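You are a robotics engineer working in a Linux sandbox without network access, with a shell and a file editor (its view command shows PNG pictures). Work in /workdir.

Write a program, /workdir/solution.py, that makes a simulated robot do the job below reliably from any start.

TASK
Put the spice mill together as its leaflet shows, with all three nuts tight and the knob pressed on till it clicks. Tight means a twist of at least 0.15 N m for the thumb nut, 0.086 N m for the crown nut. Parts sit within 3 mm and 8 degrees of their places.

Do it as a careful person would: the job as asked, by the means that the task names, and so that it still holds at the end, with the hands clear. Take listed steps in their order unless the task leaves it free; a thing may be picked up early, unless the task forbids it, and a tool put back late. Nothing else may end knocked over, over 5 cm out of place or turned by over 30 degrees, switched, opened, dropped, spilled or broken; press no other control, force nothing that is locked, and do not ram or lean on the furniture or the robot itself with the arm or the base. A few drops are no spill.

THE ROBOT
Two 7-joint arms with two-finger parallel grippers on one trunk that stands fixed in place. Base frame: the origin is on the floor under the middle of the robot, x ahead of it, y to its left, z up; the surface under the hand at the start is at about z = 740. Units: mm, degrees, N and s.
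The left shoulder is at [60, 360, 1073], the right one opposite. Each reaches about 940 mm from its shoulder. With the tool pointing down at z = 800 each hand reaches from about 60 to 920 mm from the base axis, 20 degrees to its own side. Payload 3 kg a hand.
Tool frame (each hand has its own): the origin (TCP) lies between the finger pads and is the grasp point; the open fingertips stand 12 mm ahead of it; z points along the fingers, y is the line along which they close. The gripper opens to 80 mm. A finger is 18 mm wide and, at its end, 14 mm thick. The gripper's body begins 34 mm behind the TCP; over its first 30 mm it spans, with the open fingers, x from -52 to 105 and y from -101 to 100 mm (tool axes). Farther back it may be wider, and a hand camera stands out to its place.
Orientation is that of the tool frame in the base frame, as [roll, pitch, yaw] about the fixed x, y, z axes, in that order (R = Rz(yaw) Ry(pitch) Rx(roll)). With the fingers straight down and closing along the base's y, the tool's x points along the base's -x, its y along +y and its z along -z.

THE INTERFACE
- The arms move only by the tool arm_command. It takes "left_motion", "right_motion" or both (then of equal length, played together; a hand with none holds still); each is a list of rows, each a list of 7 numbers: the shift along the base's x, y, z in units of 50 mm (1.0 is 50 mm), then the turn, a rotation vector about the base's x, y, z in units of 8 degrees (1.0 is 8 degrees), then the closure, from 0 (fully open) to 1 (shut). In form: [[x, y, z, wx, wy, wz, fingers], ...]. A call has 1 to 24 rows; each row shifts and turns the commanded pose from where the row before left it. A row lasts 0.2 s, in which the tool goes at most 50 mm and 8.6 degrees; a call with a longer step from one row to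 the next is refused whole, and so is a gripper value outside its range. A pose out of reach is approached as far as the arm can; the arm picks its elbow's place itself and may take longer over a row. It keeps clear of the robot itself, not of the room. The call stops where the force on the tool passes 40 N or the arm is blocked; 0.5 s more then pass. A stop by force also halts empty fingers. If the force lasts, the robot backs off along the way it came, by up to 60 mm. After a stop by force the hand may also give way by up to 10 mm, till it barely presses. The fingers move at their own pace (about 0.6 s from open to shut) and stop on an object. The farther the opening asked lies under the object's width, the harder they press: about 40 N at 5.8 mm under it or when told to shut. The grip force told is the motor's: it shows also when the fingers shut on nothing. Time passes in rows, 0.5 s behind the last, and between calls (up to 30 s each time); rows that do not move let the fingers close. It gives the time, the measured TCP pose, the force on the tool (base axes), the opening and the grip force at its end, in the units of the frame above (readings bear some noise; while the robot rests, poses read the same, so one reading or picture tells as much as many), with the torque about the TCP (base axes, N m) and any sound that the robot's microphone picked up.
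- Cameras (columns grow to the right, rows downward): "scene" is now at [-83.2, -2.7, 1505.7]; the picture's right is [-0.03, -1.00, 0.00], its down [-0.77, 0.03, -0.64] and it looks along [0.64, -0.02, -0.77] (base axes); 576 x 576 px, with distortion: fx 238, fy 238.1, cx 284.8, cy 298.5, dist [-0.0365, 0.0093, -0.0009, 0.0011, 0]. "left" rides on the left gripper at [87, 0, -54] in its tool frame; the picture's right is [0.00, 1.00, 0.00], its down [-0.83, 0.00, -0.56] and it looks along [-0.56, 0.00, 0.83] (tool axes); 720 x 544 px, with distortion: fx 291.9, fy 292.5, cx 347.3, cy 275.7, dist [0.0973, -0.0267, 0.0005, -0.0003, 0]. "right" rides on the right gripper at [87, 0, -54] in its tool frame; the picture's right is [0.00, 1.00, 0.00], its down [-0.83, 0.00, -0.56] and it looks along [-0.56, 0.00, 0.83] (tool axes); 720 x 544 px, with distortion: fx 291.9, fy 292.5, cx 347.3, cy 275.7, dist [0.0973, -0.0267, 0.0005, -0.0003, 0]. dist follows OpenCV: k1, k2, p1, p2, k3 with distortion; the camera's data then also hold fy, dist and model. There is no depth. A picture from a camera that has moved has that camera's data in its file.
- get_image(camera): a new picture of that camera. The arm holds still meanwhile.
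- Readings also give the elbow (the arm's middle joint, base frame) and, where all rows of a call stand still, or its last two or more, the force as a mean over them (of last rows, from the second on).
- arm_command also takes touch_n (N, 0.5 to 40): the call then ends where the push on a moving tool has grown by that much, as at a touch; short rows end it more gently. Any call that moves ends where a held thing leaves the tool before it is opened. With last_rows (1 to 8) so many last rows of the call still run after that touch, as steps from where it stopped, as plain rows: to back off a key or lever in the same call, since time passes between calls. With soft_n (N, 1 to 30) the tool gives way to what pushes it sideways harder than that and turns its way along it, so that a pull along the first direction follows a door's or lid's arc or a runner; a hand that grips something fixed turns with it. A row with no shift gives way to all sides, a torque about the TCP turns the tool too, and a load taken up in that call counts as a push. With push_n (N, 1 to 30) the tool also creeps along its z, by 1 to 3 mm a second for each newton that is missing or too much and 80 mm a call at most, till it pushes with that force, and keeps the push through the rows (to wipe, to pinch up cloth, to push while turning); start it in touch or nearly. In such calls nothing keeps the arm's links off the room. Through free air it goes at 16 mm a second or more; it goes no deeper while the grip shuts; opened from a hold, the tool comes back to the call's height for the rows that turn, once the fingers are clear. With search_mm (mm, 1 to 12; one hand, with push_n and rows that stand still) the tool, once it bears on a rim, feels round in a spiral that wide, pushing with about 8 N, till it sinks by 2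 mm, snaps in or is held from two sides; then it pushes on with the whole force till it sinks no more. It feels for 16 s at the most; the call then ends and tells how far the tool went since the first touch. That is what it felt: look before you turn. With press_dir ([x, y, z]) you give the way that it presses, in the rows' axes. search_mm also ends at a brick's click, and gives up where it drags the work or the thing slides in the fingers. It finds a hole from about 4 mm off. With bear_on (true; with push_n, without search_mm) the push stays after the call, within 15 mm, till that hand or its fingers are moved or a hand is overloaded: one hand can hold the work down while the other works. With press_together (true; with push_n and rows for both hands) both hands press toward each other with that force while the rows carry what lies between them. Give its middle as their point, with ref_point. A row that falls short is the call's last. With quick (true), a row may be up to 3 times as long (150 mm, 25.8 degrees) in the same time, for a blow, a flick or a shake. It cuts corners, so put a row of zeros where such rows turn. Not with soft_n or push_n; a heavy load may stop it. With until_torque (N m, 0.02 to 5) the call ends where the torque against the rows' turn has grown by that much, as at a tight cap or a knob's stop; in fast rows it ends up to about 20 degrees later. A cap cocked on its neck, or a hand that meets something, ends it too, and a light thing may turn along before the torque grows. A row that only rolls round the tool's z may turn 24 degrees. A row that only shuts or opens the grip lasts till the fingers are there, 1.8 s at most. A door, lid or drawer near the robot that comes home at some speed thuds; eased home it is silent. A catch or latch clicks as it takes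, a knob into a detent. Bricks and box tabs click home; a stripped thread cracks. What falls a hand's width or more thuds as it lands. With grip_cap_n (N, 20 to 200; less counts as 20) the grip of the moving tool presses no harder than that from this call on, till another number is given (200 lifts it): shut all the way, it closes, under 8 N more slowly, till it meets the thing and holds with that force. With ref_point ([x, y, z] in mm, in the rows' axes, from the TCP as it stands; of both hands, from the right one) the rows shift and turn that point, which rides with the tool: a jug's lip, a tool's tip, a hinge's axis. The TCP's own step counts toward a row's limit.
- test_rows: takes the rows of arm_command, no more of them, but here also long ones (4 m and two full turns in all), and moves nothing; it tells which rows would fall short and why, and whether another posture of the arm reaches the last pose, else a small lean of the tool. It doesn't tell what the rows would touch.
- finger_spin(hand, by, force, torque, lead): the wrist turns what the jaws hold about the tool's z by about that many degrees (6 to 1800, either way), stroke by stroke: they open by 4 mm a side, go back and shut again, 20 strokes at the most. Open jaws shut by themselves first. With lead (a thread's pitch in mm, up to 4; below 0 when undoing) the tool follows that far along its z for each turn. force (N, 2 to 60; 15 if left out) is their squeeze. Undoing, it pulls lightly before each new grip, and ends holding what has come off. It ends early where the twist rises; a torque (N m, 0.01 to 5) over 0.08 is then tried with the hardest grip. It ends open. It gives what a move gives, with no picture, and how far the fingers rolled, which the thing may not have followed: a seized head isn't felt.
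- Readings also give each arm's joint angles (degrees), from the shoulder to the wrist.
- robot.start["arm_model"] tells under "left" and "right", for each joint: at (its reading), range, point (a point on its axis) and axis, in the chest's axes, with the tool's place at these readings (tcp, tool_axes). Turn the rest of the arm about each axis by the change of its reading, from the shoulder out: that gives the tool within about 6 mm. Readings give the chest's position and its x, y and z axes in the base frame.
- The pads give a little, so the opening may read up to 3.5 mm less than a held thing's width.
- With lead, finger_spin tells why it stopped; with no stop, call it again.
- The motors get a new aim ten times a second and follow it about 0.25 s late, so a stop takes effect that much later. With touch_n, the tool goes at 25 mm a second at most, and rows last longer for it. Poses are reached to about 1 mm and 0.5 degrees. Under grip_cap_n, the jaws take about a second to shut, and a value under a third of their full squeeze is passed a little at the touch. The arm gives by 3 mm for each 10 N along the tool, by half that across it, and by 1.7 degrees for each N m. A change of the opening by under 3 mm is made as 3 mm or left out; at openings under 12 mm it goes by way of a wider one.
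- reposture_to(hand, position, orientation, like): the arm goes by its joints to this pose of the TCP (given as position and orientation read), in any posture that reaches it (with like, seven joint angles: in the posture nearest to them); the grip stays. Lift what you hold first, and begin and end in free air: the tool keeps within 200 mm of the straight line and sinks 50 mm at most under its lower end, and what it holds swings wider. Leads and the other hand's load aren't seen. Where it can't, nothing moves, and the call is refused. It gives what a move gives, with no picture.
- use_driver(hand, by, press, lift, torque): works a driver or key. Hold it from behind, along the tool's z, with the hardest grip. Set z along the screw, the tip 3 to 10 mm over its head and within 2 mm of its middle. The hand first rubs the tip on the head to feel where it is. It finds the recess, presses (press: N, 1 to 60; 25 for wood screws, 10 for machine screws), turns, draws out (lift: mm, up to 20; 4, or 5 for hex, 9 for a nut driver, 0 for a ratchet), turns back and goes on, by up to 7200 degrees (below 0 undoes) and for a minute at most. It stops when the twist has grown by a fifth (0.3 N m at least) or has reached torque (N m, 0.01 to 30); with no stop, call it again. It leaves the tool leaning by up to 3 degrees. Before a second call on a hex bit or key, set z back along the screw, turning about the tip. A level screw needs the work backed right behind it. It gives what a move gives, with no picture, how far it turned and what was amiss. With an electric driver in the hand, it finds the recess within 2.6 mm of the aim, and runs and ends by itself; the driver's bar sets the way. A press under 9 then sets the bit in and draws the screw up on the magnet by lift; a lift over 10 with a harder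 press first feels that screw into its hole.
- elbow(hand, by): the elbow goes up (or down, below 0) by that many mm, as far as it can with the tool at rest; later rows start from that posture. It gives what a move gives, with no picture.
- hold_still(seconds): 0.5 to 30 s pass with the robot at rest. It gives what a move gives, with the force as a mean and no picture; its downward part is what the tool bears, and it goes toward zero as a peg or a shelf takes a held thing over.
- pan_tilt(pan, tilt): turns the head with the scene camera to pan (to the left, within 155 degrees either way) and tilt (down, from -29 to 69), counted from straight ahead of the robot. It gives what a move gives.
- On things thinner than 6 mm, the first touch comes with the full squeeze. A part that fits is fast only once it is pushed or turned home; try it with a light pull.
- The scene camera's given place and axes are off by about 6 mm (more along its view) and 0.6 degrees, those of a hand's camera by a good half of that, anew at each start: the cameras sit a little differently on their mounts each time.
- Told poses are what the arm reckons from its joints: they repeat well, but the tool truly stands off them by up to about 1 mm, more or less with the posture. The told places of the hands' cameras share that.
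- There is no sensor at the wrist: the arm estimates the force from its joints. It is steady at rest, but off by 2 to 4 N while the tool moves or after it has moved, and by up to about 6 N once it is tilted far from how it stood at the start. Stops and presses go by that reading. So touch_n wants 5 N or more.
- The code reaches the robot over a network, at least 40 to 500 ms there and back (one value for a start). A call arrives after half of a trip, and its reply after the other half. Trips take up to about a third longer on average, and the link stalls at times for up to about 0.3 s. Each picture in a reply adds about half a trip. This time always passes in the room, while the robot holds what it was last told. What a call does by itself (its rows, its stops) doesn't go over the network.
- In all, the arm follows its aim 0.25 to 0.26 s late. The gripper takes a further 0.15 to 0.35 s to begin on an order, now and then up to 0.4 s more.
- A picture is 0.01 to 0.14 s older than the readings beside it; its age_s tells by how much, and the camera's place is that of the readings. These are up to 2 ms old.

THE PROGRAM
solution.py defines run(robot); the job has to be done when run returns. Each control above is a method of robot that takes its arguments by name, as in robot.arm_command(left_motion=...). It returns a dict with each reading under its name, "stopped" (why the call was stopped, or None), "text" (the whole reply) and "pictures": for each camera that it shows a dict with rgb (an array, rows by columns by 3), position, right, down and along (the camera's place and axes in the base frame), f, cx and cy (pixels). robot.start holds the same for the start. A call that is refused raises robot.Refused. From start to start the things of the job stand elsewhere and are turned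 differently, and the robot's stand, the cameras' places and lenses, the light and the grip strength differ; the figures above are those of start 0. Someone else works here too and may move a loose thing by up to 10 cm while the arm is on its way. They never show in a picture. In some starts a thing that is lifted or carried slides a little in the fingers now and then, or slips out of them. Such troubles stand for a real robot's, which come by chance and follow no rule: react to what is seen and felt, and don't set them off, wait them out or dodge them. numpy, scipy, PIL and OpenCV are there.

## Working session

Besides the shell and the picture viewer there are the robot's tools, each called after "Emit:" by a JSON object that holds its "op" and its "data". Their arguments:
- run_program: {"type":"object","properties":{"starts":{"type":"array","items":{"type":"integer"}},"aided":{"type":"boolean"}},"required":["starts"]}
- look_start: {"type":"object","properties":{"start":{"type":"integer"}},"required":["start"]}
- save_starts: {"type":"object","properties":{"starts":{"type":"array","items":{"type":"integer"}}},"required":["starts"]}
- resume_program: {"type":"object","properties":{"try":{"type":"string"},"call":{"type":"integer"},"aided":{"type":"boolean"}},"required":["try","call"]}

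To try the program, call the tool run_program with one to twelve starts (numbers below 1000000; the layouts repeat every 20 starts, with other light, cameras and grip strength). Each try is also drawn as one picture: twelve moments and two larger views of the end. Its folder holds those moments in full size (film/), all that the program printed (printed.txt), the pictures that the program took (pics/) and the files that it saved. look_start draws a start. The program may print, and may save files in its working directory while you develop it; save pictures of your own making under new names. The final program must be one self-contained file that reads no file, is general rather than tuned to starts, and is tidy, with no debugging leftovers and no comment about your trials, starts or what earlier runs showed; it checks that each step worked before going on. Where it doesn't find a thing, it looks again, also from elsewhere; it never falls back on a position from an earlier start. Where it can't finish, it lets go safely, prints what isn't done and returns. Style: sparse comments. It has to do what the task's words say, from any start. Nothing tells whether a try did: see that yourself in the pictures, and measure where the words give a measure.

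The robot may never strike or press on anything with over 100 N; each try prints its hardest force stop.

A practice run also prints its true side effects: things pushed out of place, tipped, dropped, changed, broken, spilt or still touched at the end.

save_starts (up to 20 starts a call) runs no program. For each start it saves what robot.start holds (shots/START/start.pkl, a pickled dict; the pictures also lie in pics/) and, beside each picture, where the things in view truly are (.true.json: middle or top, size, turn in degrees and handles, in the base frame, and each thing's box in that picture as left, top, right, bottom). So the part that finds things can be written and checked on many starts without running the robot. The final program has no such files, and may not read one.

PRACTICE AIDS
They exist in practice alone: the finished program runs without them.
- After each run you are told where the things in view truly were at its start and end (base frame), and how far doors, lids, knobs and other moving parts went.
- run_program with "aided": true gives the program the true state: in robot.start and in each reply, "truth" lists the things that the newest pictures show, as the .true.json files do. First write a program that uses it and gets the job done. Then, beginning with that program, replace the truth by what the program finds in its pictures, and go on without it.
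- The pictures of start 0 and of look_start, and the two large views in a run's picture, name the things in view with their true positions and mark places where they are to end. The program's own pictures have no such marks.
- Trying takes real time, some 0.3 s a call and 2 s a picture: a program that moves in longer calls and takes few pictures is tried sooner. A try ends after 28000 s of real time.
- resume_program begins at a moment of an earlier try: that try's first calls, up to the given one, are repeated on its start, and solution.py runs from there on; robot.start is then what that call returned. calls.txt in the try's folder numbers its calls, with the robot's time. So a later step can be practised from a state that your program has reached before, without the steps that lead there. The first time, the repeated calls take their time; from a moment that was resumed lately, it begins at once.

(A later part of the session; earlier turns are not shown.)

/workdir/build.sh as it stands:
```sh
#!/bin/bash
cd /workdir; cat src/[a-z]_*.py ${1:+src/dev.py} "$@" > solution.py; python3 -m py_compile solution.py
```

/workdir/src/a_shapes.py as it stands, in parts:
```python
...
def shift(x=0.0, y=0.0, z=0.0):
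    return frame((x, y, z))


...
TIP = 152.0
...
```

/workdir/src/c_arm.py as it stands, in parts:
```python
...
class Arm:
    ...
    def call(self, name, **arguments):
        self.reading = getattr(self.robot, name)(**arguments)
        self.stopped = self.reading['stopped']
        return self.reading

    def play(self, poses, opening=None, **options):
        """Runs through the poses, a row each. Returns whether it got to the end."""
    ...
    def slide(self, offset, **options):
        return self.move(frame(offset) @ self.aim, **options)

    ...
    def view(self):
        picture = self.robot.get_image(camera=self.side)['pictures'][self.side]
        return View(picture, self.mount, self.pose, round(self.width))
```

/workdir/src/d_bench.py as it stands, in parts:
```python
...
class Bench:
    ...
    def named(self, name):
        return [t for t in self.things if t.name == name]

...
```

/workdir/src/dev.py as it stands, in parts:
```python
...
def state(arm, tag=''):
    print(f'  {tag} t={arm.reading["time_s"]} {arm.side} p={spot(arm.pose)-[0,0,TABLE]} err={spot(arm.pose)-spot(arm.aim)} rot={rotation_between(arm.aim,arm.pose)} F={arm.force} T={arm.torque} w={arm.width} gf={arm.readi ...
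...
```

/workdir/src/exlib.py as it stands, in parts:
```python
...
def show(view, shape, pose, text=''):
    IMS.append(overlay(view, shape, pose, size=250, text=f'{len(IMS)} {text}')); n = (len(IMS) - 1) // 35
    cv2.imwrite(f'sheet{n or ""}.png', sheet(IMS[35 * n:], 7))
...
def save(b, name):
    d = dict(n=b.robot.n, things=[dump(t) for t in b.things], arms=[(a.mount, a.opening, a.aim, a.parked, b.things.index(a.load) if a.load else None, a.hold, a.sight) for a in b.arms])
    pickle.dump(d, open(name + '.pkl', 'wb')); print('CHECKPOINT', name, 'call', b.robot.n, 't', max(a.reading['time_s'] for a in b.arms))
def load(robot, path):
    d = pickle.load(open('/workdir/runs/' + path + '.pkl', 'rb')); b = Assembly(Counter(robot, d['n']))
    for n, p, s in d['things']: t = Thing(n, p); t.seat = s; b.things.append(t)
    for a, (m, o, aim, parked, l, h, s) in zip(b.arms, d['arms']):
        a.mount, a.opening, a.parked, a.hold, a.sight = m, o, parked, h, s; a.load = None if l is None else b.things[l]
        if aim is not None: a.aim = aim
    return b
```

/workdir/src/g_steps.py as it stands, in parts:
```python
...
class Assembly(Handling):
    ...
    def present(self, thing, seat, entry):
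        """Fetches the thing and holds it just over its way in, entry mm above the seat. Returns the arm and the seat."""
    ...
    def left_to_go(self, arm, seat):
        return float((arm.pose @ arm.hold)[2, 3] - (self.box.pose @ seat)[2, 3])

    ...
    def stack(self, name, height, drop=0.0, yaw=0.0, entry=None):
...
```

```bash
cd /workdir && cat src/g_steps.py src/exlib.py src/ex8.py src/dev.py lib.py; ls runs; ls
```

```text
# ---------------------------------------------------------------- the leaflet's steps

class Assembly(Handling):
    def seatings(self, arm, hold, thing, seat, opening):
        """The free tool poses that hold the thing at this seat in the box, best first."""
        found = []
        for yaw in np.arange(0, 360, thing.shape.period or 15):
            turned = seat @ turn(z=yaw)
            tool = self.box.pose @ turned @ inverse(hold)
            if arm.reaches(tool) and self.clearance(arm, tool, opening, self.mill + [thing]) > 8:
                room = self.clearance(arm, tool, opening, [thing])
                if room > 0.2:
                    found.append((min(room, 10) - abs(arm.wrist_angle(tool)) / 30, turned))
        return [turned for _, turned in sorted(found, key=lambda pair: -pair[0])]

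    def fetch(self, thing, usable, reserved=()):
        """Picks the thing in a usable grasp, by way of another place if need be."""
        def best(pose):
            return None if lies(pose) else next(filter(usable, self.grasps(thing, pose, any_grip=False)), None)

        for _ in range(4):
            grasp = best(thing.pose)
            if grasp:
                return self.pick(thing, grasp)
            self.set_aside(thing, best, reserved)
        raise Failed('there is no way to take the %s' % thing.name)

    def find_box(self, views):
        self.hide(views, self.box)
        pose, support = refine(views, self.box.shape, self.box.pose, (20, 20, 0.7, 0.01, 0.01, 20), reaches=(6, 4, 3, 2, 1.5, 1.5))
        self.note('box', self.box, views, pose, support)
        if support < 0.45:
            raise Failed('the box is not where it was')
        self.set_box(pose)

    def present(self, thing, seat, entry):
        """Fetches the thing and holds it just over its way in, entry mm above the seat. Returns the arm and the seat."""
        arm = self.fetch(thing, lambda g: self.seatings(g.arm, g.hold, thing, seat, g.span + 10))
        seat = self.seatings(arm, arm.hold, thing, seat, arm.width + 10)[0]
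        tool = self.box.pose @ seat @ inverse(arm.hold)
        top = self.CRUISE - self.lowest(arm, tool)
        views = list(self.two_looks(arm, tool, (top + 15, top + 40), (top + 15, top + 40)))
        self.find_box(views)
        self.check_load(arm, views)
        start = self.box.pose @ raised(seat, entry + 3) @ inverse(arm.hold)
        arm.move(raised(start, arm.aim[2, 3] - start[2, 3]), start, step=15)
        arm.settle(start)
        return arm, seat

    def left_to_go(self, arm, seat):
        return float((arm.pose @ arm.hold)[2, 3] - (self.box.pose @ seat)[2, 3])

    def sink(self, arm, seat, beyond=0.0, slack=1.5):
        """Lowers the held thing to the seat, feeling for the hole where it is caught."""
        for _ in range(4):
            arm.slide([0, 0, -self.left_to_go(arm, seat) - beyond], touch_n=6)
            self.trace(arm, 'sink %.1f' % self.left_to_go(arm, seat))
            if self.left_to_go(arm, seat) < slack:
                return
            arm.play([arm.aim] * 3, push_n=6, search_mm=2.5)
            self.trace(arm, 'search %.1f' % self.left_to_go(arm, seat))
        raise Failed('the %s does not go down' % arm.load.name)

    def confirm(self, arm, thing, seat):
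        """Looks whether the thing sits at its seat."""
        thing.pose = self.box.pose @ seat
        views = self.hide([arm.view()], thing)
        pose, support = refine(views, thing.shape, thing.pose, (0.3, 0.3, 5, 0.01, 0.01, 3), reaches=(5, 3, 2, 1.5))
        self.note('seated', thing, views, pose, support)
        thing.seat = seat

    def stack(self, name, height, drop=0.0, yaw=0.0, entry=None):
        thing = self.named(name)[0]
        release = shift(z=height + drop) @ turn(z=yaw)
        arm, release = self.present(thing, release, TIP - height - drop if entry is None else entry)
        self.sink(arm, release, 0.0 if drop else 1.0)
        self.let_go(arm)
        arm.slide([0, 0, max(self.CRUISE - self.lowest(arm, arm.aim), 0)])
        self.confirm(arm, thing, raised(release, -drop))
IMS = []
def show(view, shape, pose, text=''):
    IMS.append(overlay(view, shape, pose, size=250, text=f'{len(IMS)} {text}')); n = (len(IMS) - 1) // 35
    cv2.imwrite(f'sheet{n or ""}.png', sheet(IMS[35 * n:], 7))
def note(self, tag, thing, views, pose, support, was=None):
    was = thing.pose if was is None else was
    print(f'{len(IMS)} {tag} {thing.name} {fmt(pose)} d={spot(pose) - spot(was)} r={rotation_between(was, pose)} s={support:.2f}')
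    show(views[-1], thing.shape, pose, f'{tag} {thing.name} {support:.2f}')
Bench.note = note
Bench.trace = lambda self, arm, tag: state(arm, tag)
class Counter:
    def __init__(self, robot, n=0): self.robot, self.n, self.start, self.Refused = robot, n, robot.start, robot.Refused
    def __getattr__(self, k):
        f = getattr(self.robot, k)
        def g(**a):
            self.n += 1; return f(**a)
        return g
def dump(t): return (t.name, t.pose, t.seat)
def save(b, name):
    d = dict(n=b.robot.n, things=[dump(t) for t in b.things], arms=[(a.mount, a.opening, a.aim, a.parked, b.things.index(a.load) if a.load else None, a.hold, a.sight) for a in b.arms])
    pickle.dump(d, open(name + '.pkl', 'wb')); print('CHECKPOINT', name, 'call', b.robot.n, 't', max(a.reading['time_s'] for a in b.arms))
def load(robot, path):
    d = pickle.load(open('/workdir/runs/' + path + '.pkl', 'rb')); b = Assembly(Counter(robot, d['n']))
    for n, p, s in d['things']: t = Thing(n, p); t.seat = s; b.things.append(t)
    for a, (m, o, aim, parked, l, h, s) in zip(b.arms, d['arms']):
        a.mount, a.opening, a.parked, a.hold, a.sight = m, o, parked, h, s; a.load = None if l is None else b.things[l]
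        if aim is not None: a.aim = aim
    return b
def run(robot):
    b = load(robot, '017_start1/spun'); t0 = time.time()
    b.stack('washer', 120.5); save(b, 'washer'); print(time.time() - t0)
    b.stack('collar', 125.5); save(b, 'collar'); print(time.time() - t0)
    arm = b.arms[1]; sp = b.named('spindle')[0]
    views = list(b.two_looks(arm, tool_at(spot(b.box.pose) + 160 * UP, 10), (10,), (10,)))
    b.find_box(views); b.hide(views, sp); sq = Thing('square', sp.pose)
    for y in range(-42, 46, 6): print(y, [round(sweep([v], sq.shape, sp.pose, 1.5, .5, (y,))[1], 2) for v in views])
    pose, sc = sweep(views, sq.shape, sp.pose, 1.5, .5, range(-45, 45, 3)); pose, s = refine(views, sq.shape, pose, (1, 1, .5, .01, .01, 5), reaches=(2, 1.5, 1.5))
    for v in views: b.note('square', sq, [v], pose, s)
    yaw = wrap(yaw_of(pose) - yaw_of(b.box.pose), 90); print('yaw', yaw)
    b.stack('crank', 133.5, yaw=yaw); save(b, 'crank'); print(time.time() - t0)
    nut = b.named('crown nut')[0]; crank = b.named('crank')[0]
    seat = shift(z=141.5)
    arm, seat = b.present(nut, seat, TIP - 141.5)
    arm.slide([0, 0, -14], touch_n=6); state(arm, 'touch %.1f' % b.left_to_go(arm, seat))
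    save(b, 'crown'); print(time.time() - t0)


# ---------------- dev tail
import pickle, time, os
np.set_printoptions(precision=2, suppress=True, linewidth=200)
NAMES = {'spice mill box': 'box', 'mill drawer': 'drawer', 'mill spindle': 'spindle', 'cone burr': 'cone', 'ring burr': 'ring', 'brass spacer': 'spacer', 'mill hopper': 'hopper', 'nylon washer': 'washer', 'copper collar': 'collar', 'mill crank': 'crank', 'thumb nut': 'thumb nut', 'crown nut': 'crown nut', 'crank knob': 'knob', 'spindle block': 'block'}
def true_pose(t):
    n = NAMES[t['name']]; x, y, z = t['centre']; a = t['yaw']
    if n == 'drawer': return standing(x, y, a) @ shift(0, -35.5, 0)
    if n == 'crank': return standing(x, y, a) @ shift(-36, 0, 0)
    if n == 'hopper': return standing(x, y, a - 45)
    if n == 'spindle': return standing(x, y, a, 6)
    if n == 'knob' and t['tilt'] > 45: return standing(x, y, a, 13) @ turn(y=-90) @ shift(z=-17)
    return standing(x, y, a)
def truths(things):
    return [(NAMES[t['name']], true_pose(t)) for t in things if t['name'] in NAMES]
def overlay(view, shape, pose, size=300, text=''):
    e = view.edges(shape, pose); allp = view.pixels(apply(pose, shape.skin))
    uv = view.pixels(apply(pose, e[:, :3])) if len(e) else np.zeros((0, 2))
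    mid = (allp.min(0) + allp.max(0)) / 2; half = min(max((allp.max(0) - allp.min(0)).max() / 2 + 14, 30), 330); s = size / 2 / half
    M = np.array([[-s, 0, size / 2 + s * mid[0]], [0, -s, size / 2 + s * mid[1]]])
    a = cv2.warpAffine(np.ascontiguousarray(view.picture['rgb'][..., ::-1]), M, (size, size), flags=cv2.INTER_CUBIC)
    a = np.clip((a / 255.) ** .8 * 255, 0, 255).astype(np.uint8)
    for u in uv @ M[:, :2].T + M[:, 2]: cv2.circle(a, (int(round(u[0])), int(round(u[1]))), 1, (255, 255, 0), -1)
    cv2.putText(a, text, (3, 14), 0, .45, (0, 255, 255), 1)
    return a
def sheet(ims, cols=5):
    ims = list(ims)
    while len(ims) % cols: ims.append(ims[0] * 0)
    return np.vstack([np.hstack(ims[i:i + cols]) for i in range(0, len(ims), cols)])
def fmt(p): return f'[{p[0,3]:.2f} {p[1,3]:.2f} {p[2,3]-TABLE:.2f} yaw {yaw_of(p):.2f} tilt {tilt_of(p):.2f}]'
def state(arm, tag=''):
    print(f'  {tag} t={arm.reading["time_s"]} {arm.side} p={spot(arm.pose)-[0,0,TABLE]} err={spot(arm.pose)-spot(arm.aim)} rot={rotation_between(arm.aim,arm.pose)} F={arm.force} T={arm.torque} w={arm.width} gf={arm.reading[arm.side+"_grip_force"]} stop={arm.stopped}', extra(arm.reading))
def extra(r):
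    return [l for l in r['text'].split('\n') if not l.startswith(('left_', 'right_', 'time_s', 'chest', 'head pan')) and 'joints allow' not in l and l != r['stopped']]
import glob
for _f in sorted(glob.glob('/workdir/src/[a-z]_*.py'))+['/workdir/src/dev.py']:
    exec(compile(open(_f).read(),_f,'exec'))
002_start1
003_start1
004_start1
005_start1
006_start1
007_start1
008_start1
009_start1
010_start1
011_start1
012_start1
013_start1
014_start1
015_start1
016_start1
017_start1
018_start1
__pycache__
build.sh
f1.py
f2.py
f3.py
fitlib.py
geo.py
k.py
layouts.py
lib.py
meas.py
mont.py
p_box.pkl
p_r.pkl
pics
runs
shots
solution.py
src
start0
t1.py
t2.py
tab.py
```

```bash
cd /workdir && tail -40 runs/018_start1/printed.txt; ls runs/018_start1; cat layouts.py; cat t2.py
```

```text
  search 0.3 t=604.7 right p=[656.6  28.8 138.9] err=[0. 0. 0.] rot=[0. 0. 0.] F=[-1.7  1.5 -1.1] T=[ 0.11 -0.14  0.01] w=37.1 gf=29.6 stop=stopped in row 3 (right hand): it sank and bears again, or is held from two sides; the commanded pose is now the measured one ['the right tool went since the first touch: [-0.8, -1.4, -0.1]']
  sink 0.3 t=605.6 right p=[656.6  28.8 138.9] err=[0.   0.   1.34] rot=[0. 0. 0.] F=[-2.3  0.6  0.6] T=[ 0.1  -0.12  0.  ] w=37.1 gf=29.9 stop=None []
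9 seated collar [657.26 29.81 124.55 yaw 164.56 tilt 0.00] d=[ 0.03 -0.18 -0.05] r=[ 0. -0. -0.] s=0.77
CHECKPOINT collar call 398 t 609.3
114.30975031852722
10 box box [657.36 29.64 -0.87 yaw -90.32 tilt 0.00] d=[ 0.13 -0.35  0.03] r=[0.   0.   0.12] s=0.81
-42 [0.24, 0.25]
-36 [0.25, 0.24]
-30 [0.24, 0.24]
-24 [0.22, 0.24]
-18 [0.23, 0.26]
-12 [0.27, 0.31]
-6 [0.31, 0.37]
0 [0.37, 0.43]
6 [0.4, 0.47]
12 [0.42, 0.49]
18 [0.4, 0.5]
24 [0.37, 0.46]
30 [0.32, 0.4]
36 [0.29, 0.32]
42 [0.26, 0.27]
11 square square [657.32 29.98 47.88 yaw -76.13 tilt 0.00] d=[-0.05  0.34  0.75] r=[-0.   -0.   14.19] s=0.86
12 square square [657.32 29.98 47.88 yaw -76.13 tilt 0.00] d=[-0.05  0.34  0.75] r=[-0.   -0.   14.19] s=0.86
yaw 14.189879384508103
Traceback (most recent call last):
  File "solution.py", line 954, in run
    b.stack('crank', 133.5, yaw=yaw); save(b, 'crank'); print(time.time() - t0)
    ~~~~~~~^^^^^^^^^^^^^^^^^^^^^^^^^
  File "solution.py", line 875, in stack
    arm, release = self.present(thing, release, TIP - height - drop if entry is None else entry)
                   ~~~~~~~~~~~~^^^^^^^^^^^^^^^^^^^^^^^^^^^^^^^^^^^^^^^^^^^^^^^^^^^^^^^^^^^^^^^^^
  File "solution.py", line 838, in present
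    arm = self.fetch(thing, lambda g: self.seatings(g.arm, g.hold, thing, seat, g.span + 10))
  File "solution.py", line 826, in fetch
    raise Failed('no grasp for the %s' % thing.name)
<run_path>.Failed: no grasp for the crank
calls.txt
collar.pkl
film
film.png
pics
printed.txt
sheet.png
solution.py
washer.pkl
from lib import *
import json
def layout(s):
    seen={}
    for c in ('scene','left','right'):
        for t in json.load(open(f'shots/{s}/pics/000_{c}.true.json'))['things']:
            seen[(t['name'],tuple(t.get('centre',t.get('top',[]))))]=t
    return list(seen.values())
if __name__=='__main__':
    ims=[]
    for s in range(20):
        im=np.full((330,440,3),255,np.uint8); k=.44
        px=lambda p:(int(220-p[1]*k),int(330-(p[0]-280)*k))
        for t in layout(s):
            if t['name'] in NAMES:
                n=NAMES[t['name']]; p=true_pose(t); sk=apply(p,SHAPES[n].skin)
                h=cv2.convexHull(np.array([px(q) for q in sk]))
                cv2.polylines(im,[h],True,(0,0,0),1); c=px(spot(p))
                if n=='box': cv2.line(im,c,px(apply(p,(0,-208,0))),(0,0,255),2); [cv2.circle(im,px(apply(p,(*q,0))),3,(255,0,0),-1) for q in STUDS]
                elif n!='spindle': cv2.putText(im,n[:4],(c[0]+5,c[1]),0,.35,(0,120,0),1)
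            elif 'centre' in t:
                p=standing(*t['centre'][:2],t['yaw']); a,b=np.array(t['size'][:2])/2
                cv2.polylines(im,[np.array([px(apply(p,(i*a,j*b,0))) for i,j in((1,1),(1,-1),(-1,-1),(-1,1))])],True,(200,100,200),1)
        for sh in SHOULDERS.values(): cv2.circle(im,px(sh),int(797*k),(200,200,200),1)
        cv2.putText(im,str(s),(5,20),0,.6,(0,0,255),2); cv2.rectangle(im,(0,0),(439,329),(0,0,0),1); ims.append(im)
    cv2.imwrite('pics/lay.png',sheet(ims,4))
    for n,p in truths(layout(1)): print(n,fmt(p))
from lib import *
exec(open('src/exlib.py').read())
class R:
    start=pickle.load(open('shots/1/start.pkl','rb')); Refused=Exception
b=load(R,'018_start1/collar')
def fake_pick(t,g):
    tool=t.pose@inverse(g.hold); print('pick',g.arm.side,spot(tool),'lean',round(lean_of(tool)),'wa',round(g.arm.wrist_angle(tool)),g.opening); g.arm.load=t; g.arm.hold=g.hold; return g.arm
def fake_put(arm,p):
    tool=p@inverse(arm.hold); print('put',fmt(p),spot(tool),'lean',round(lean_of(tool)),'wa',round(arm.wrist_angle(tool)),tool[:3,2],b.clearance(arm,tool,40)); arm.load.pose=p; arm.load=None
b.pick=fake_pick; b.put_down=fake_put
for n,seat in (('crank',shift(z=133.5)@turn(z=14)),('knob',shift(72,0,142))):
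    t0=time.time(); t=b.named(n)[0]
    a=b.fetch(t,lambda g:b.seatings(g.arm,g.hold,t,seat,g.span+10)); a.load=None; print(time.time()-t0)
```

View /workdir/pics/lay.png

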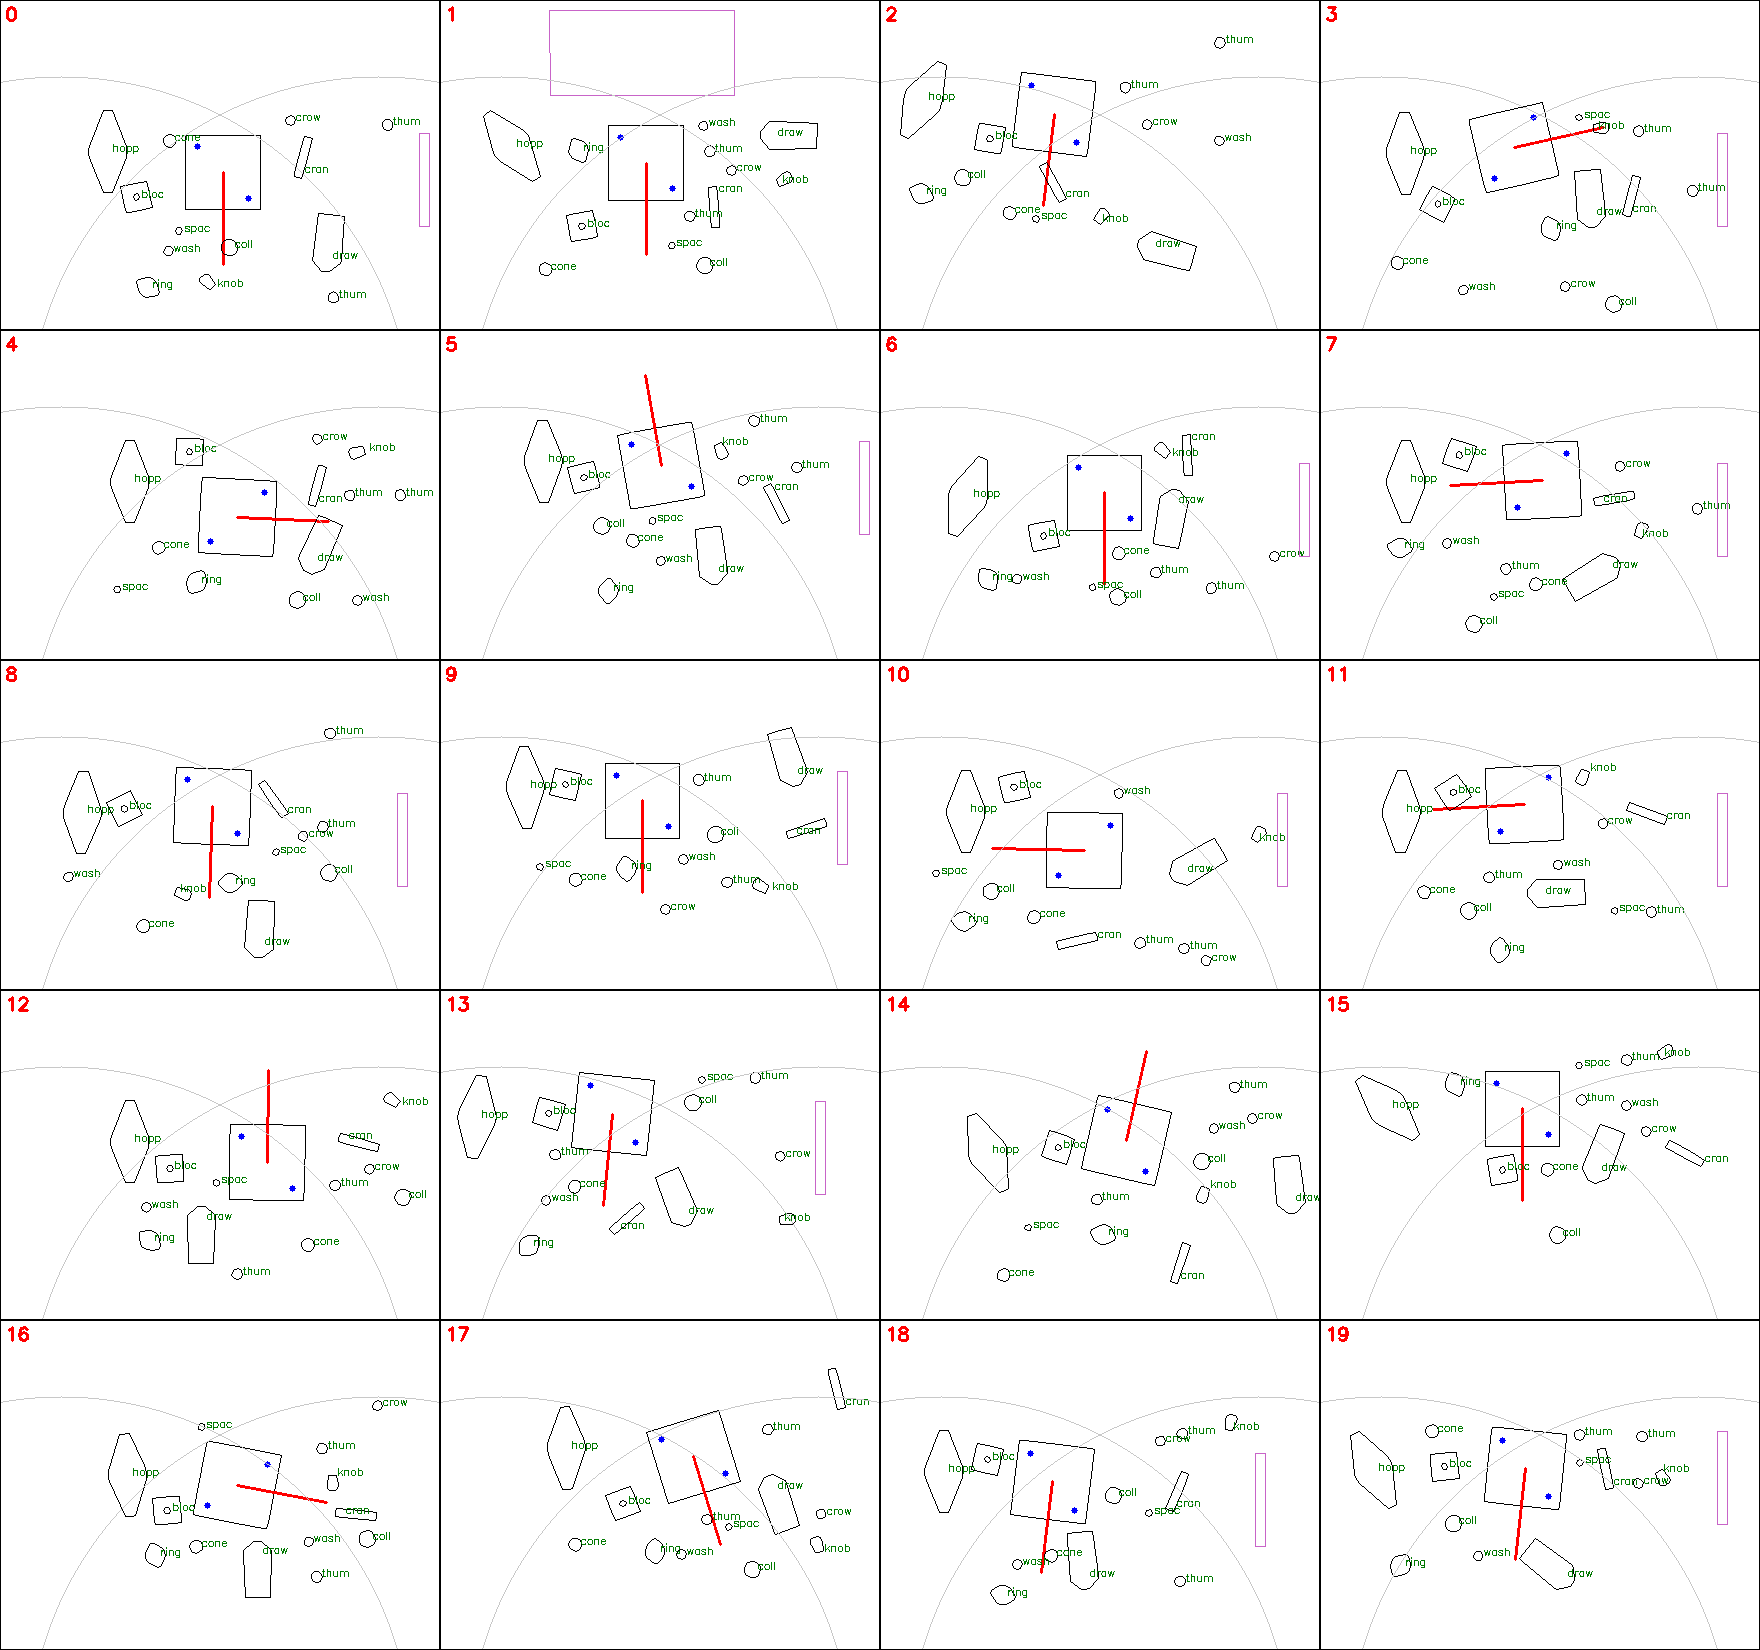

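```bash
cd /workdir && cat > src/ex9.py <<'EOF'
def run(robot):
    b = load(robot, '018_start1/collar'); t0 = time.time()
    b.stack('crank', 133.5, yaw=14.19); save(b, 'crank'); print(time.time() - t0)
    nut = b.named('crown nut')[0]; crank = b.named('crank')[0]
    seat = shift(z=141.5)
    arm, seat = b.present(nut, seat, TIP - 141.5)
    arm.slide([0, 0, -14], touch_n=6); state(arm, 'touch %.1f' % b.left_to_go(arm, seat))
    save(b, 'crown'); print(time.time() - t0)
    for k in range(3):
        arm.call('finger_spin', hand=arm.side, by=360, force=15, torque=0.15, lead=1.0); arm.aim = arm.pose
        state(arm, 'spin %.1f' % b.left_to_go(arm, seat))
EOF
./build.sh src/exlib.py src/ex9.py
```

```text
(no output)
```

Emit:
{"op": "resume_program", "data": {"try": "018_start1", "call": 398}}

```text
start 1: the program ran to its end; ended at 754 s after 83 calls; force stops 1, the hardest at 40 N; side effects: sm spindle is still touched; picture: runs/019_start1/film.png
truly, at the start (base frame, mm): spice mill box middle [659.0, 31.0, 788.0], turned -90.0 degrees; mill drawer middle [722.0, -292.0, 760.0], turned 179.0 degrees; mill spindle middle [516.0, 177.0, 798.0], turned -80.0 degrees; cone burr middle [418.0, 260.0, 750.0], turned -86.0 degrees; ring burr middle [688.0, 185.0, 748.0], turned -155.0 degrees; brass spacer middle [472.0, -27.0, 750.0], turned -97.0 degrees; mill hopper middle [698.0, 337.0, 761.0], turned -98.0 degrees; nylon washer middle [744.0, -98.0, 742.0], turned 147.0 degrees; copper collar middle [427.0, -102.0, 744.0], turned -162.0 degrees; mill crank middle [559.0, -123.0, 750.0], turned -176.0 degrees; thumb nut middle [538.0, -68.0, 747.0], turned 145.0 degrees; thumb nut middle [686.0, -113.0, 747.0], turned 161.0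 degrees; crown nut middle [643.0, -163.0, 749.0], turned 8.0 degrees; crank knob middle [623.0, -283.0, 753.0], turned 119.0 degrees; spindle block middle [516.0, 177.0, 751.0], turned -80.0 degrees; spice mill leaflet middle [909.0, 40.0, 873.0], turned -90.0 degrees
truly, at the end (base frame, mm): spice mill box middle [658.0, 30.0, 788.0], turned -90.0 degrees; mill drawer middle [624.0, 31.0, 770.0], turned -90.0 degrees; mill spindle middle [658.0, 30.0, 840.0], turned -76.0 degrees; ring burr middle [658.0, 29.0, 818.0], turned -90.0 degrees; brass spacer middle [658.0, 30.0, 837.0], turned -123.0 degrees; mill hopper middle [658.0, 30.0, 839.0], turned -90.0 degrees; copper collar middle [658.0, 30.0, 869.0], turned 162.0 degrees; mill crank middle [667.0, -6.0, 880.0], turned -76.0 degrees; thumb nut middle [600.0, -28.0, 829.0], turned 149.0 degrees; thumb nut middle [686.0, -113.0, 747.0], turned 161.0 degrees; crown nut middle [722.0, -78.0, 751.0], turned 84.0 degrees; crank knob middle [623.0, -283.0, 753.0], turned 119.0 degrees; spice mill leaflet middle [909.0, 40.0, 873.0], turned -90.0 degrees; spindle block middle [516.0, 177.0, 751.0], turned -80.0 degrees
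ow 1 (right hand): the force on the tool changed by as much as was asked; the commanded pose now lies on the row's line, as far along as the tool got ['stops so far: 1, the hardest at 40 N']
  search -0.7 t=690.0 right p=[663.1  14.  145.4] err=[0. 0. 0.] rot=[0. 0. 0.] F=[-6.6 -1.   4.6] T=[0.17 0.04 0.07] w=17.5 gf=29.7 stop=None ['the right tool went since the first touch: [1.1, 1.1, 0.1]', 'stops so far: 1, the hardest at 40 N']
  sink -0.7 t=690.8 right p=[662.9  13.9 145.4] err=[-0.2  -0.1   0.33] rot=[ 0.02 -0.1  -0.7 ] F=[-9.2 -2.7  7.1] T=[ 0.19 -0.03  0.02] w=17.5 gf=30.6 stop=None ['stops so far: 1, the hardest at 40 N']
7 seated crank [657.86 29.98 132.58 yaw -76.36 tilt 0.00] d=[ 0.51  0.17 -0.33] r=[ 0.   0.  -0.2] s=0.60
CHECKPOINT crank call 452 t 695.6
146.23097109794617
8 found crown nut [641.72 -163.65 -1.06 yaw 8.00 tilt 0.00] d=[-1.28 -0.65 -1.06] r=[ 0. -0. -0.] s=0.60
9 held crown nut [641.80 -161.99 -0.39 yaw 7.95 tilt 3.79] d=[0.71 1.18 0.68] r=[ 3.03 -2.27  0.01] s=0.63
10 box box [657.36 29.56 -0.65 yaw -90.40 tilt 0.00] d=[ 0.02 -0.25 -0.06] r=[ 0.   -0.   -0.06] s=0.93
11 carried crown nut [658.65 29.04 178.47 yaw 58.39 tilt 1.29] d=[-0.06  0.82 -1.26] r=[-0.95 -0.24 -0.  ] s=0.63
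  touch 8.9 t=728.7 right p=[657.3  28.1 166.2] err=[0. 0. 0.] rot=[0. 0. 0.] F=[ 0.   0.8 -0.1] T=[-0.13 -0.04  0.03] w=22.1 gf=30.1 stop=stopped in row 1 (right hand): the force on the tool changed by as much as was asked; the commanded pose now lies on the row's line, as far along as the tool got ['stops so far: 1, the hardest at 40 N']
CHECKPOINT crown call 478 t 728.7
185.1087577342987
  spin 6.6 t=749.9 right p=[657.6  27.7 163.9] err=[0. 0. 0.] rot=[0. 0. 0.] F=[-0.8  0.5  0. ] T=[ 0.07 -0.12 -0.09] w=0.0 gf=14.7 stop=the grip shut on nothing ['stops so far: 1, the hardest at 40 N', 'fingers rolled: 180.0', 'strokes: 2', 'stopped: the grip shut on nothing']
  spin 6.6 t=752.0 right p=[657.6  27.7 163.9] err=[0. 0. 0.] rot=[0. 0. 0.] F=[-0.8  0.6 -0.1] T=[ 0.07 -0.1  -0.09] w=0.0 gf=14.6 stop=the jaws are shut, and hold nothing ['stops so far: 1, the hardest at 40 N', 'fingers rolled: 0.0', 'strokes: 0', 'stopped: the jaws are shut, and hold nothing']
  spin 6.6 t=754.2 right p=[657.6  27.7 163.9] err=[0. 0. 0.] rot=[0. 0. 0.] F=[-0.8  0.6  0. ] T=[ 0.07 -0.1  -0.09] w=0.0 gf=14.3 stop=the jaws are shut, and hold nothing ['stops so far: 1, the hardest at 40 N', 'fingers rolled: 0.0', 'strokes: 0', 'stopped: the jaws are shut, and hold nothing']
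```

```bash
cd /workdir && cat runs/019_start1/printed.txt | cut -c1-330; ls runs/019_start1
```

```text
0 found crank [594.52 -119.97 -1.48 yaw -175.91 tilt 0.00] d=[-0.4   0.52 -1.48] r=[-0.   -0.    0.09] s=0.85
1 held crank [594.82 -119.03 -0.27 yaw -176.01 tilt 0.14] d=[0.36 0.18 1.21] r=[-0.02 -0.14 -0.1 ] s=0.78
2 carried crank [458.98 34.20 44.52 yaw -120.28 tilt 0.69] d=[ 0.72  2.18 -0.8 ] r=[ 0.58 -0.36  0.03] s=0.91
3 found crank [458.03 33.84 -1.20 yaw -120.06 tilt 0.69] d=[-1.23 -0.51 -1.2 ] r=[-0.    0.    0.31] s=0.90
4 held crank [457.88 33.36 -0.28 yaw -120.03 tilt 0.13] d=[-0.47 -0.31  0.92] r=[-0.51  0.24  0.04] s=0.74
5 box box [657.34 29.81 -0.60 yaw -90.34 tilt 0.00] d=[ 0.11 -0.18  0.3 ] r=[-0.    0.    0.09] s=0.96
6 carried crank [657.55 31.64 183.92 yaw -76.39 tilt 0.49] d=[ 0.03  0.21 -0.56] r=[-0.42 -0.06  0.27] s=0.74
  sink 6.8 t=672.1 right p=[661.2  12.3 153. ] err=[0. 0. 0.] rot=[0. 0. 0.] F=[-0.6  0.2 -1.5] T=[ 0.07 -0.02 -0.11] w=17.5 gf=30.0 stop=stopped in row 1 (right hand): the force on the tool changed by as much as was asked; the commanded pose now lies on the row's line, as far along as the tool got ['stops so far: 1, the hardest
  search -0.7 t=690.0 right p=[663.1  14.  145.4] err=[0. 0. 0.] rot=[0. 0. 0.] F=[-6.6 -1.   4.6] T=[0.17 0.04 0.07] w=17.5 gf=29.7 stop=None ['the right tool went since the first touch: [1.1, 1.1, 0.1]', 'stops so far: 1, the hardest at 40 N']
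  sink -0.7 t=690.8 right p=[662.9  13.9 145.4] err=[-0.2  -0.1   0.33] rot=[ 0.02 -0.1  -0.7 ] F=[-9.2 -2.7  7.1] T=[ 0.19 -0.03  0.02] w=17.5 gf=30.6 stop=None ['stops so far: 1, the hardest at 40 N']
7 seated crank [657.86 29.98 132.58 yaw -76.36 tilt 0.00] d=[ 0.51  0.17 -0.33] r=[ 0.   0.  -0.2] s=0.60
CHECKPOINT crank call 452 t 695.6
146.23097109794617
8 found crown nut [641.72 -163.65 -1.06 yaw 8.00 tilt 0.00] d=[-1.28 -0.65 -1.06] r=[ 0. -0. -0.] s=0.60
9 held crown nut [641.80 -161.99 -0.39 yaw 7.95 tilt 3.79] d=[0.71 1.18 0.68] r=[ 3.03 -2.27  0.01] s=0.63
10 box box [657.36 29.56 -0.65 yaw -90.40 tilt 0.00] d=[ 0.02 -0.25 -0.06] r=[ 0.   -0.   -0.06] s=0.93
11 carried crown nut [658.65 29.04 178.47 yaw 58.39 tilt 1.29] d=[-0.06  0.82 -1.26] r=[-0.95 -0.24 -0.  ] s=0.63
  touch 8.9 t=728.7 right p=[657.3  28.1 166.2] err=[0. 0. 0.] rot=[0. 0. 0.] F=[ 0.   0.8 -0.1] T=[-0.13 -0.04  0.03] w=22.1 gf=30.1 stop=stopped in row 1 (right hand): the force on the tool changed by as much as was asked; the commanded pose now lies on the row's line, as far along as the tool got ['stops so far: 1, the hardes
CHECKPOINT crown call 478 t 728.7
185.1087577342987
  spin 6.6 t=749.9 right p=[657.6  27.7 163.9] err=[0. 0. 0.] rot=[0. 0. 0.] F=[-0.8  0.5  0. ] T=[ 0.07 -0.12 -0.09] w=0.0 gf=14.7 stop=the grip shut on nothing ['stops so far: 1, the hardest at 40 N', 'fingers rolled: 180.0', 'strokes: 2', 'stopped: the grip shut on nothing']
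  spin 6.6 t=752.0 right p=[657.6  27.7 163.9] err=[0. 0. 0.] rot=[0. 0. 0.] F=[-0.8  0.6 -0.1] T=[ 0.07 -0.1  -0.09] w=0.0 gf=14.6 stop=the jaws are shut, and hold nothing ['stops so far: 1, the hardest at 40 N', 'fingers rolled: 0.0', 'strokes: 0', 'stopped: the jaws are shut, and hold nothing']
  spin 6.6 t=754.2 right p=[657.6  27.7 163.9] err=[0. 0. 0.] rot=[0. 0. 0.] F=[-0.8  0.6  0. ] T=[ 0.07 -0.1  -0.09] w=0.0 gf=14.3 stop=the jaws are shut, and hold nothing ['stops so far: 1, the hardest at 40 N', 'fingers rolled: 0.0', 'strokes: 0', 'stopped: the jaws are shut, and hold nothing']
calls.txt
crank.pkl
crown.pkl
film
film.png
pics
printed.txt
sheet.png
solution.py
```

View /workdir/runs/019_start1/sheet.png

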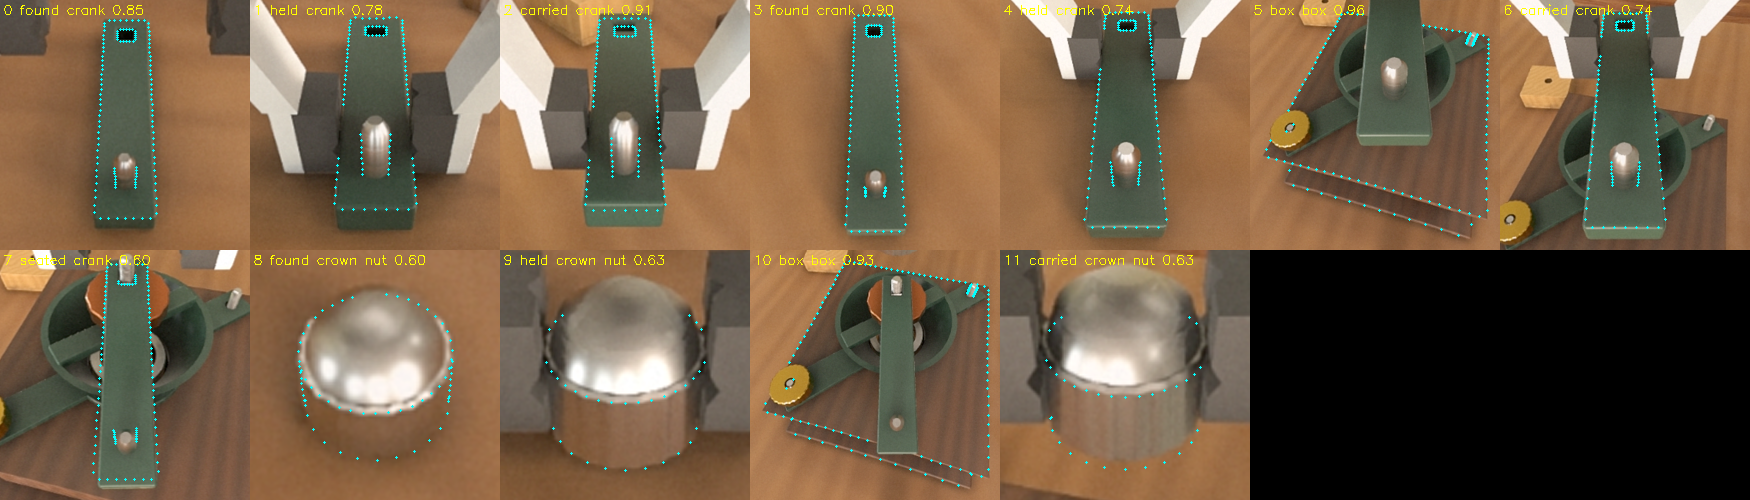

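View /workdir/runs/019_start1/film.png

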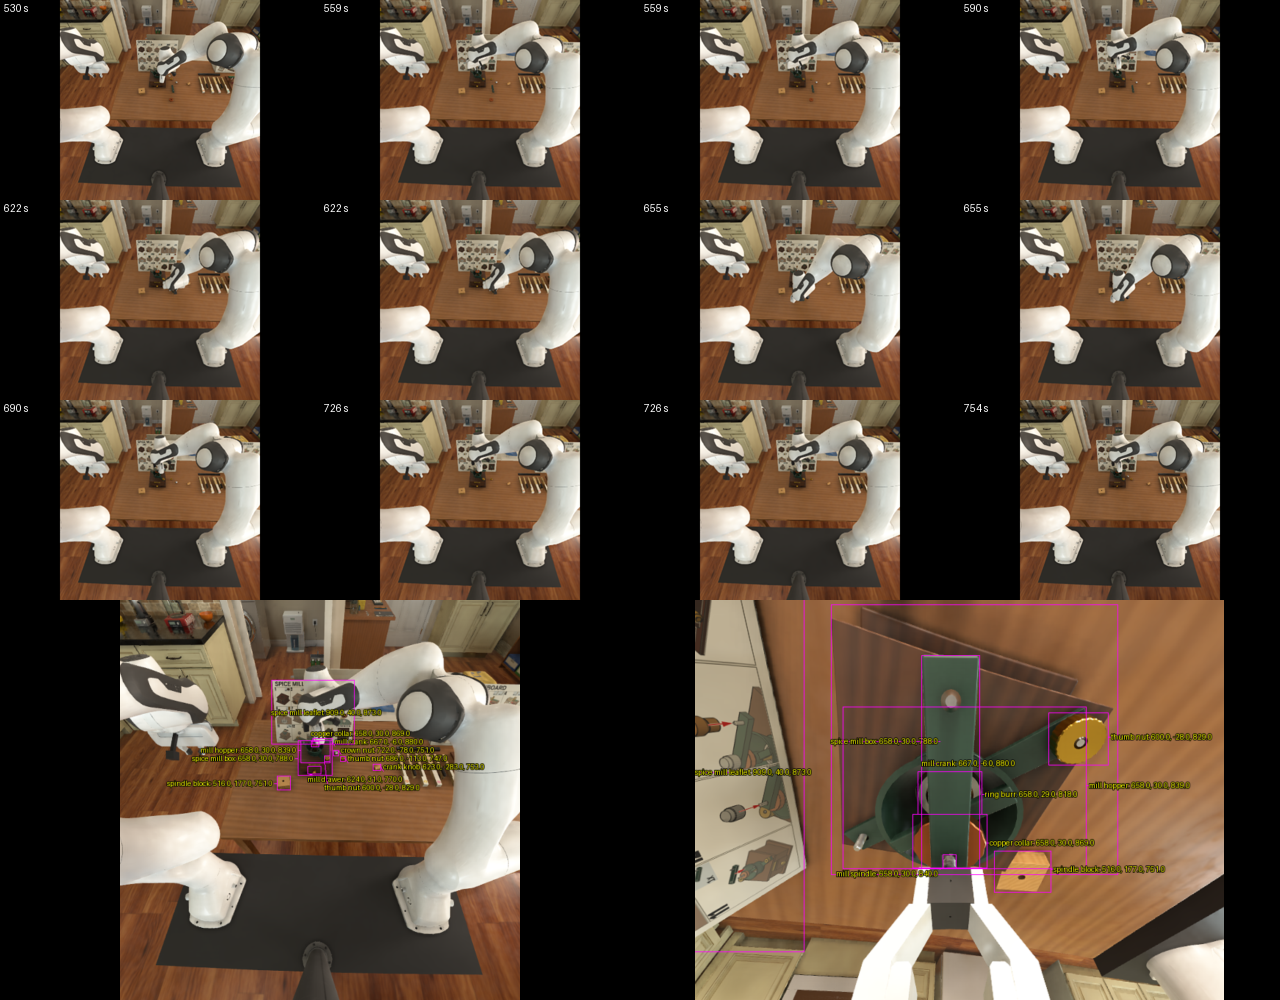

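```bash
cd /workdir && cat > src/ex10.py <<'EOF'
def run(robot):
    b = load(robot, '019_start1/crown'); t0 = time.time()
    arm = [a for a in b.arms if a.load][0]; seat = shift(z=141.5); nut = arm.load
    print(arm.hold)
    for k in range(2):
        arm.play([arm.aim] * 3, push_n=6, search_mm=3); state(arm, 'search %.1f' % b.left_to_go(arm, seat))
        if b.left_to_go(arm, seat) < 7: break
    v = arm.view(); show(v, nut.shape, arm.pose @ arm.hold)
    save(b, 'found')
    if b.left_to_go(arm, seat) > 7.5: return
    for k in range(4):
        arm.call('finger_spin', hand=arm.side, by=720, force=15, torque=0.15, lead=1.0); arm.aim = arm.pose
        state(arm, 'spin %.1f' % b.left_to_go(arm, seat))
        v = arm.view(); show(v, b.named('crank')[0].shape, b.named('crank')[0].pose)
        if arm.stopped: break
    save(b, 'spun')
EOF
./build.sh src/exlib.py src/ex10.py
```

```text
(no output)
```

Emit:
{"op": "resume_program", "data": {"try": "019_start1", "call": 478}}

```text
start 1: the program ran to its end; ended at 926 s after 10 calls; force stops 1, the hardest at 40 N; side effects: none; picture: runs/020_start1/film.png
truly, at the start (base frame, mm): spice mill box middle [659.0, 31.0, 788.0], turned -90.0 degrees; mill drawer middle [722.0, -292.0, 760.0], turned 179.0 degrees; mill spindle middle [516.0, 177.0, 798.0], turned -80.0 degrees; cone burr middle [418.0, 260.0, 750.0], turned -86.0 degrees; ring burr middle [688.0, 185.0, 748.0], turned -155.0 degrees; brass spacer middle [472.0, -27.0, 750.0], turned -97.0 degrees; mill hopper middle [698.0, 337.0, 761.0], turned -98.0 degrees; nylon washer middle [744.0, -98.0, 742.0], turned 147.0 degrees; copper collar middle [427.0, -102.0, 744.0], turned -162.0 degrees; mill crank middle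 [559.0, -123.0, 750.0], turned -176.0 degrees; thumb nut middle [538.0, -68.0, 747.0], turned 145.0 degrees; thumb nut middle [686.0, -113.0, 747.0], turned 161.0 degrees; crown nut middle [643.0, -163.0, 749.0], turned 8.0 degrees; crank knob middle [623.0, -283.0, 753.0], turned 119.0 degrees; spindle block middle [516.0, 177.0, 751.0], turned -80.0 degrees; spice mill leaflet middle [909.0, 40.0, 873.0], turned -90.0 degrees
truly, at the end (base frame, mm): spice mill box middle [658.0, 30.0, 788.0], turned -90.0 degrees; mill drawer middle [624.0, 31.0, 770.0], turned -90.0 degrees; mill spindle middle [658.0, 30.0, 840.0], turned -112.0 degrees; cone burr middle [658.0, 30.0, 817.0], turned -114.0 degrees; ring burr middle [658.0, 29.0, 818.0], turned -90.0 degrees; brass spacer middle [658.0, 29.0, 837.0], turned -159.0 degrees; mill hopper middle [658.0, 30.0, 839.0], turned -90.0 degrees; nylon washer middle [658.0, 30.0, 862.0], turned -9.0 degrees; copper collar middle [658.0, 30.0, 869.0], turned 88.0 degrees; mill crank middle [647.0, -5.0, 883.0], turned -108.0 degrees; thumb nut middle [600.0, -28.0, 829.0], turned 149.0 degrees; thumb nut middle [686.0, -113.0, 747.0], turned 161.0 degrees; crown nut middle [658.0, 30.0, 891.0], turned 63.0 degrees; crank knob middle [623.0, -283.0, 753.0], turned 119.0 degrees; spindle block middle [516.0, 177.0, 751.0], turned -80.0 degrees; spice mill leaflet middle [909.0, 40.0, 873.0], turned -90.0 degrees
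[[-0.71 -0.71 -0.02 -0.86]
 [-0.71  0.71 -0.   -0.13]
 [ 0.02  0.01 -1.   16.43]
 [ 0.    0.    0.    1.  ]]
  search 4.2 t=736.0 right p=[658.5  31.8 161.5] err=[0. 0. 0.] rot=[0. 0. 0.] F=[-3.  -1.8  1.7] T=[ 0.17 -0.27 -0.09] w=22.1 gf=29.6 stop=stopped in row 3 (right hand): it sank and bears again, or is held from two sides; the commanded pose is now the measured one ['the right tool went since the first touch: [1.4, 3.2, -4.5]', 'stops so far: 1, the hardest at 40 N']
CHECKPOINT found call 480 t 736.0
  spin 2.9 t=777.4 right p=[657.4  32.2 160.2] err=[0. 0. 0.] rot=[0. 0. 0.] F=[-2.8 -0.7  0.1] T=[ 0.11 -0.23 -0.1 ] w=35.4 gf=0.0 stop=None ['stops so far: 1, the hardest at 40 N', 'fingers rolled: 720.0', 'strokes: 5']
  spin 2.3 t=826.7 right p=[657.6  29.2 159.6] err=[0. 0. 0.] rot=[0. 0. 0.] F=[ 0.3 -0.8 -1.7] T=[ 0.11  0.04 -0.1 ] w=35.4 gf=0.0 stop=None ['stops so far: 1, the hardest at 40 N', 'fingers rolled: 720.0', 'strokes: 5']
  spin 1.1 t=876.4 right p=[657.7  29.1 158.4] err=[0. 0. 0.] rot=[0. 0. 0.] F=[-1.5 -0.6 -0.2] T=[ 0.03 -0.12 -0.16] w=35.4 gf=0.0 stop=None ['stops so far: 1, the hardest at 40 N', 'fingers rolled: 720.0', 'strokes: 5']
  spin -1.4 t=925.8 right p=[657.6  29.2 155.9] err=[0. 0. 0.] rot=[0. 0. 0.] F=[-2.9 -0.7  0.4] T=[ 0.19 -0.24 -0.04] w=35.4 gf=0.1 stop=None ['stops so far: 1, the hardest at 40 N', 'fingers rolled: 720.0', 'strokes: 5']
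CHECKPOINT spun call 488 t 925.8
```

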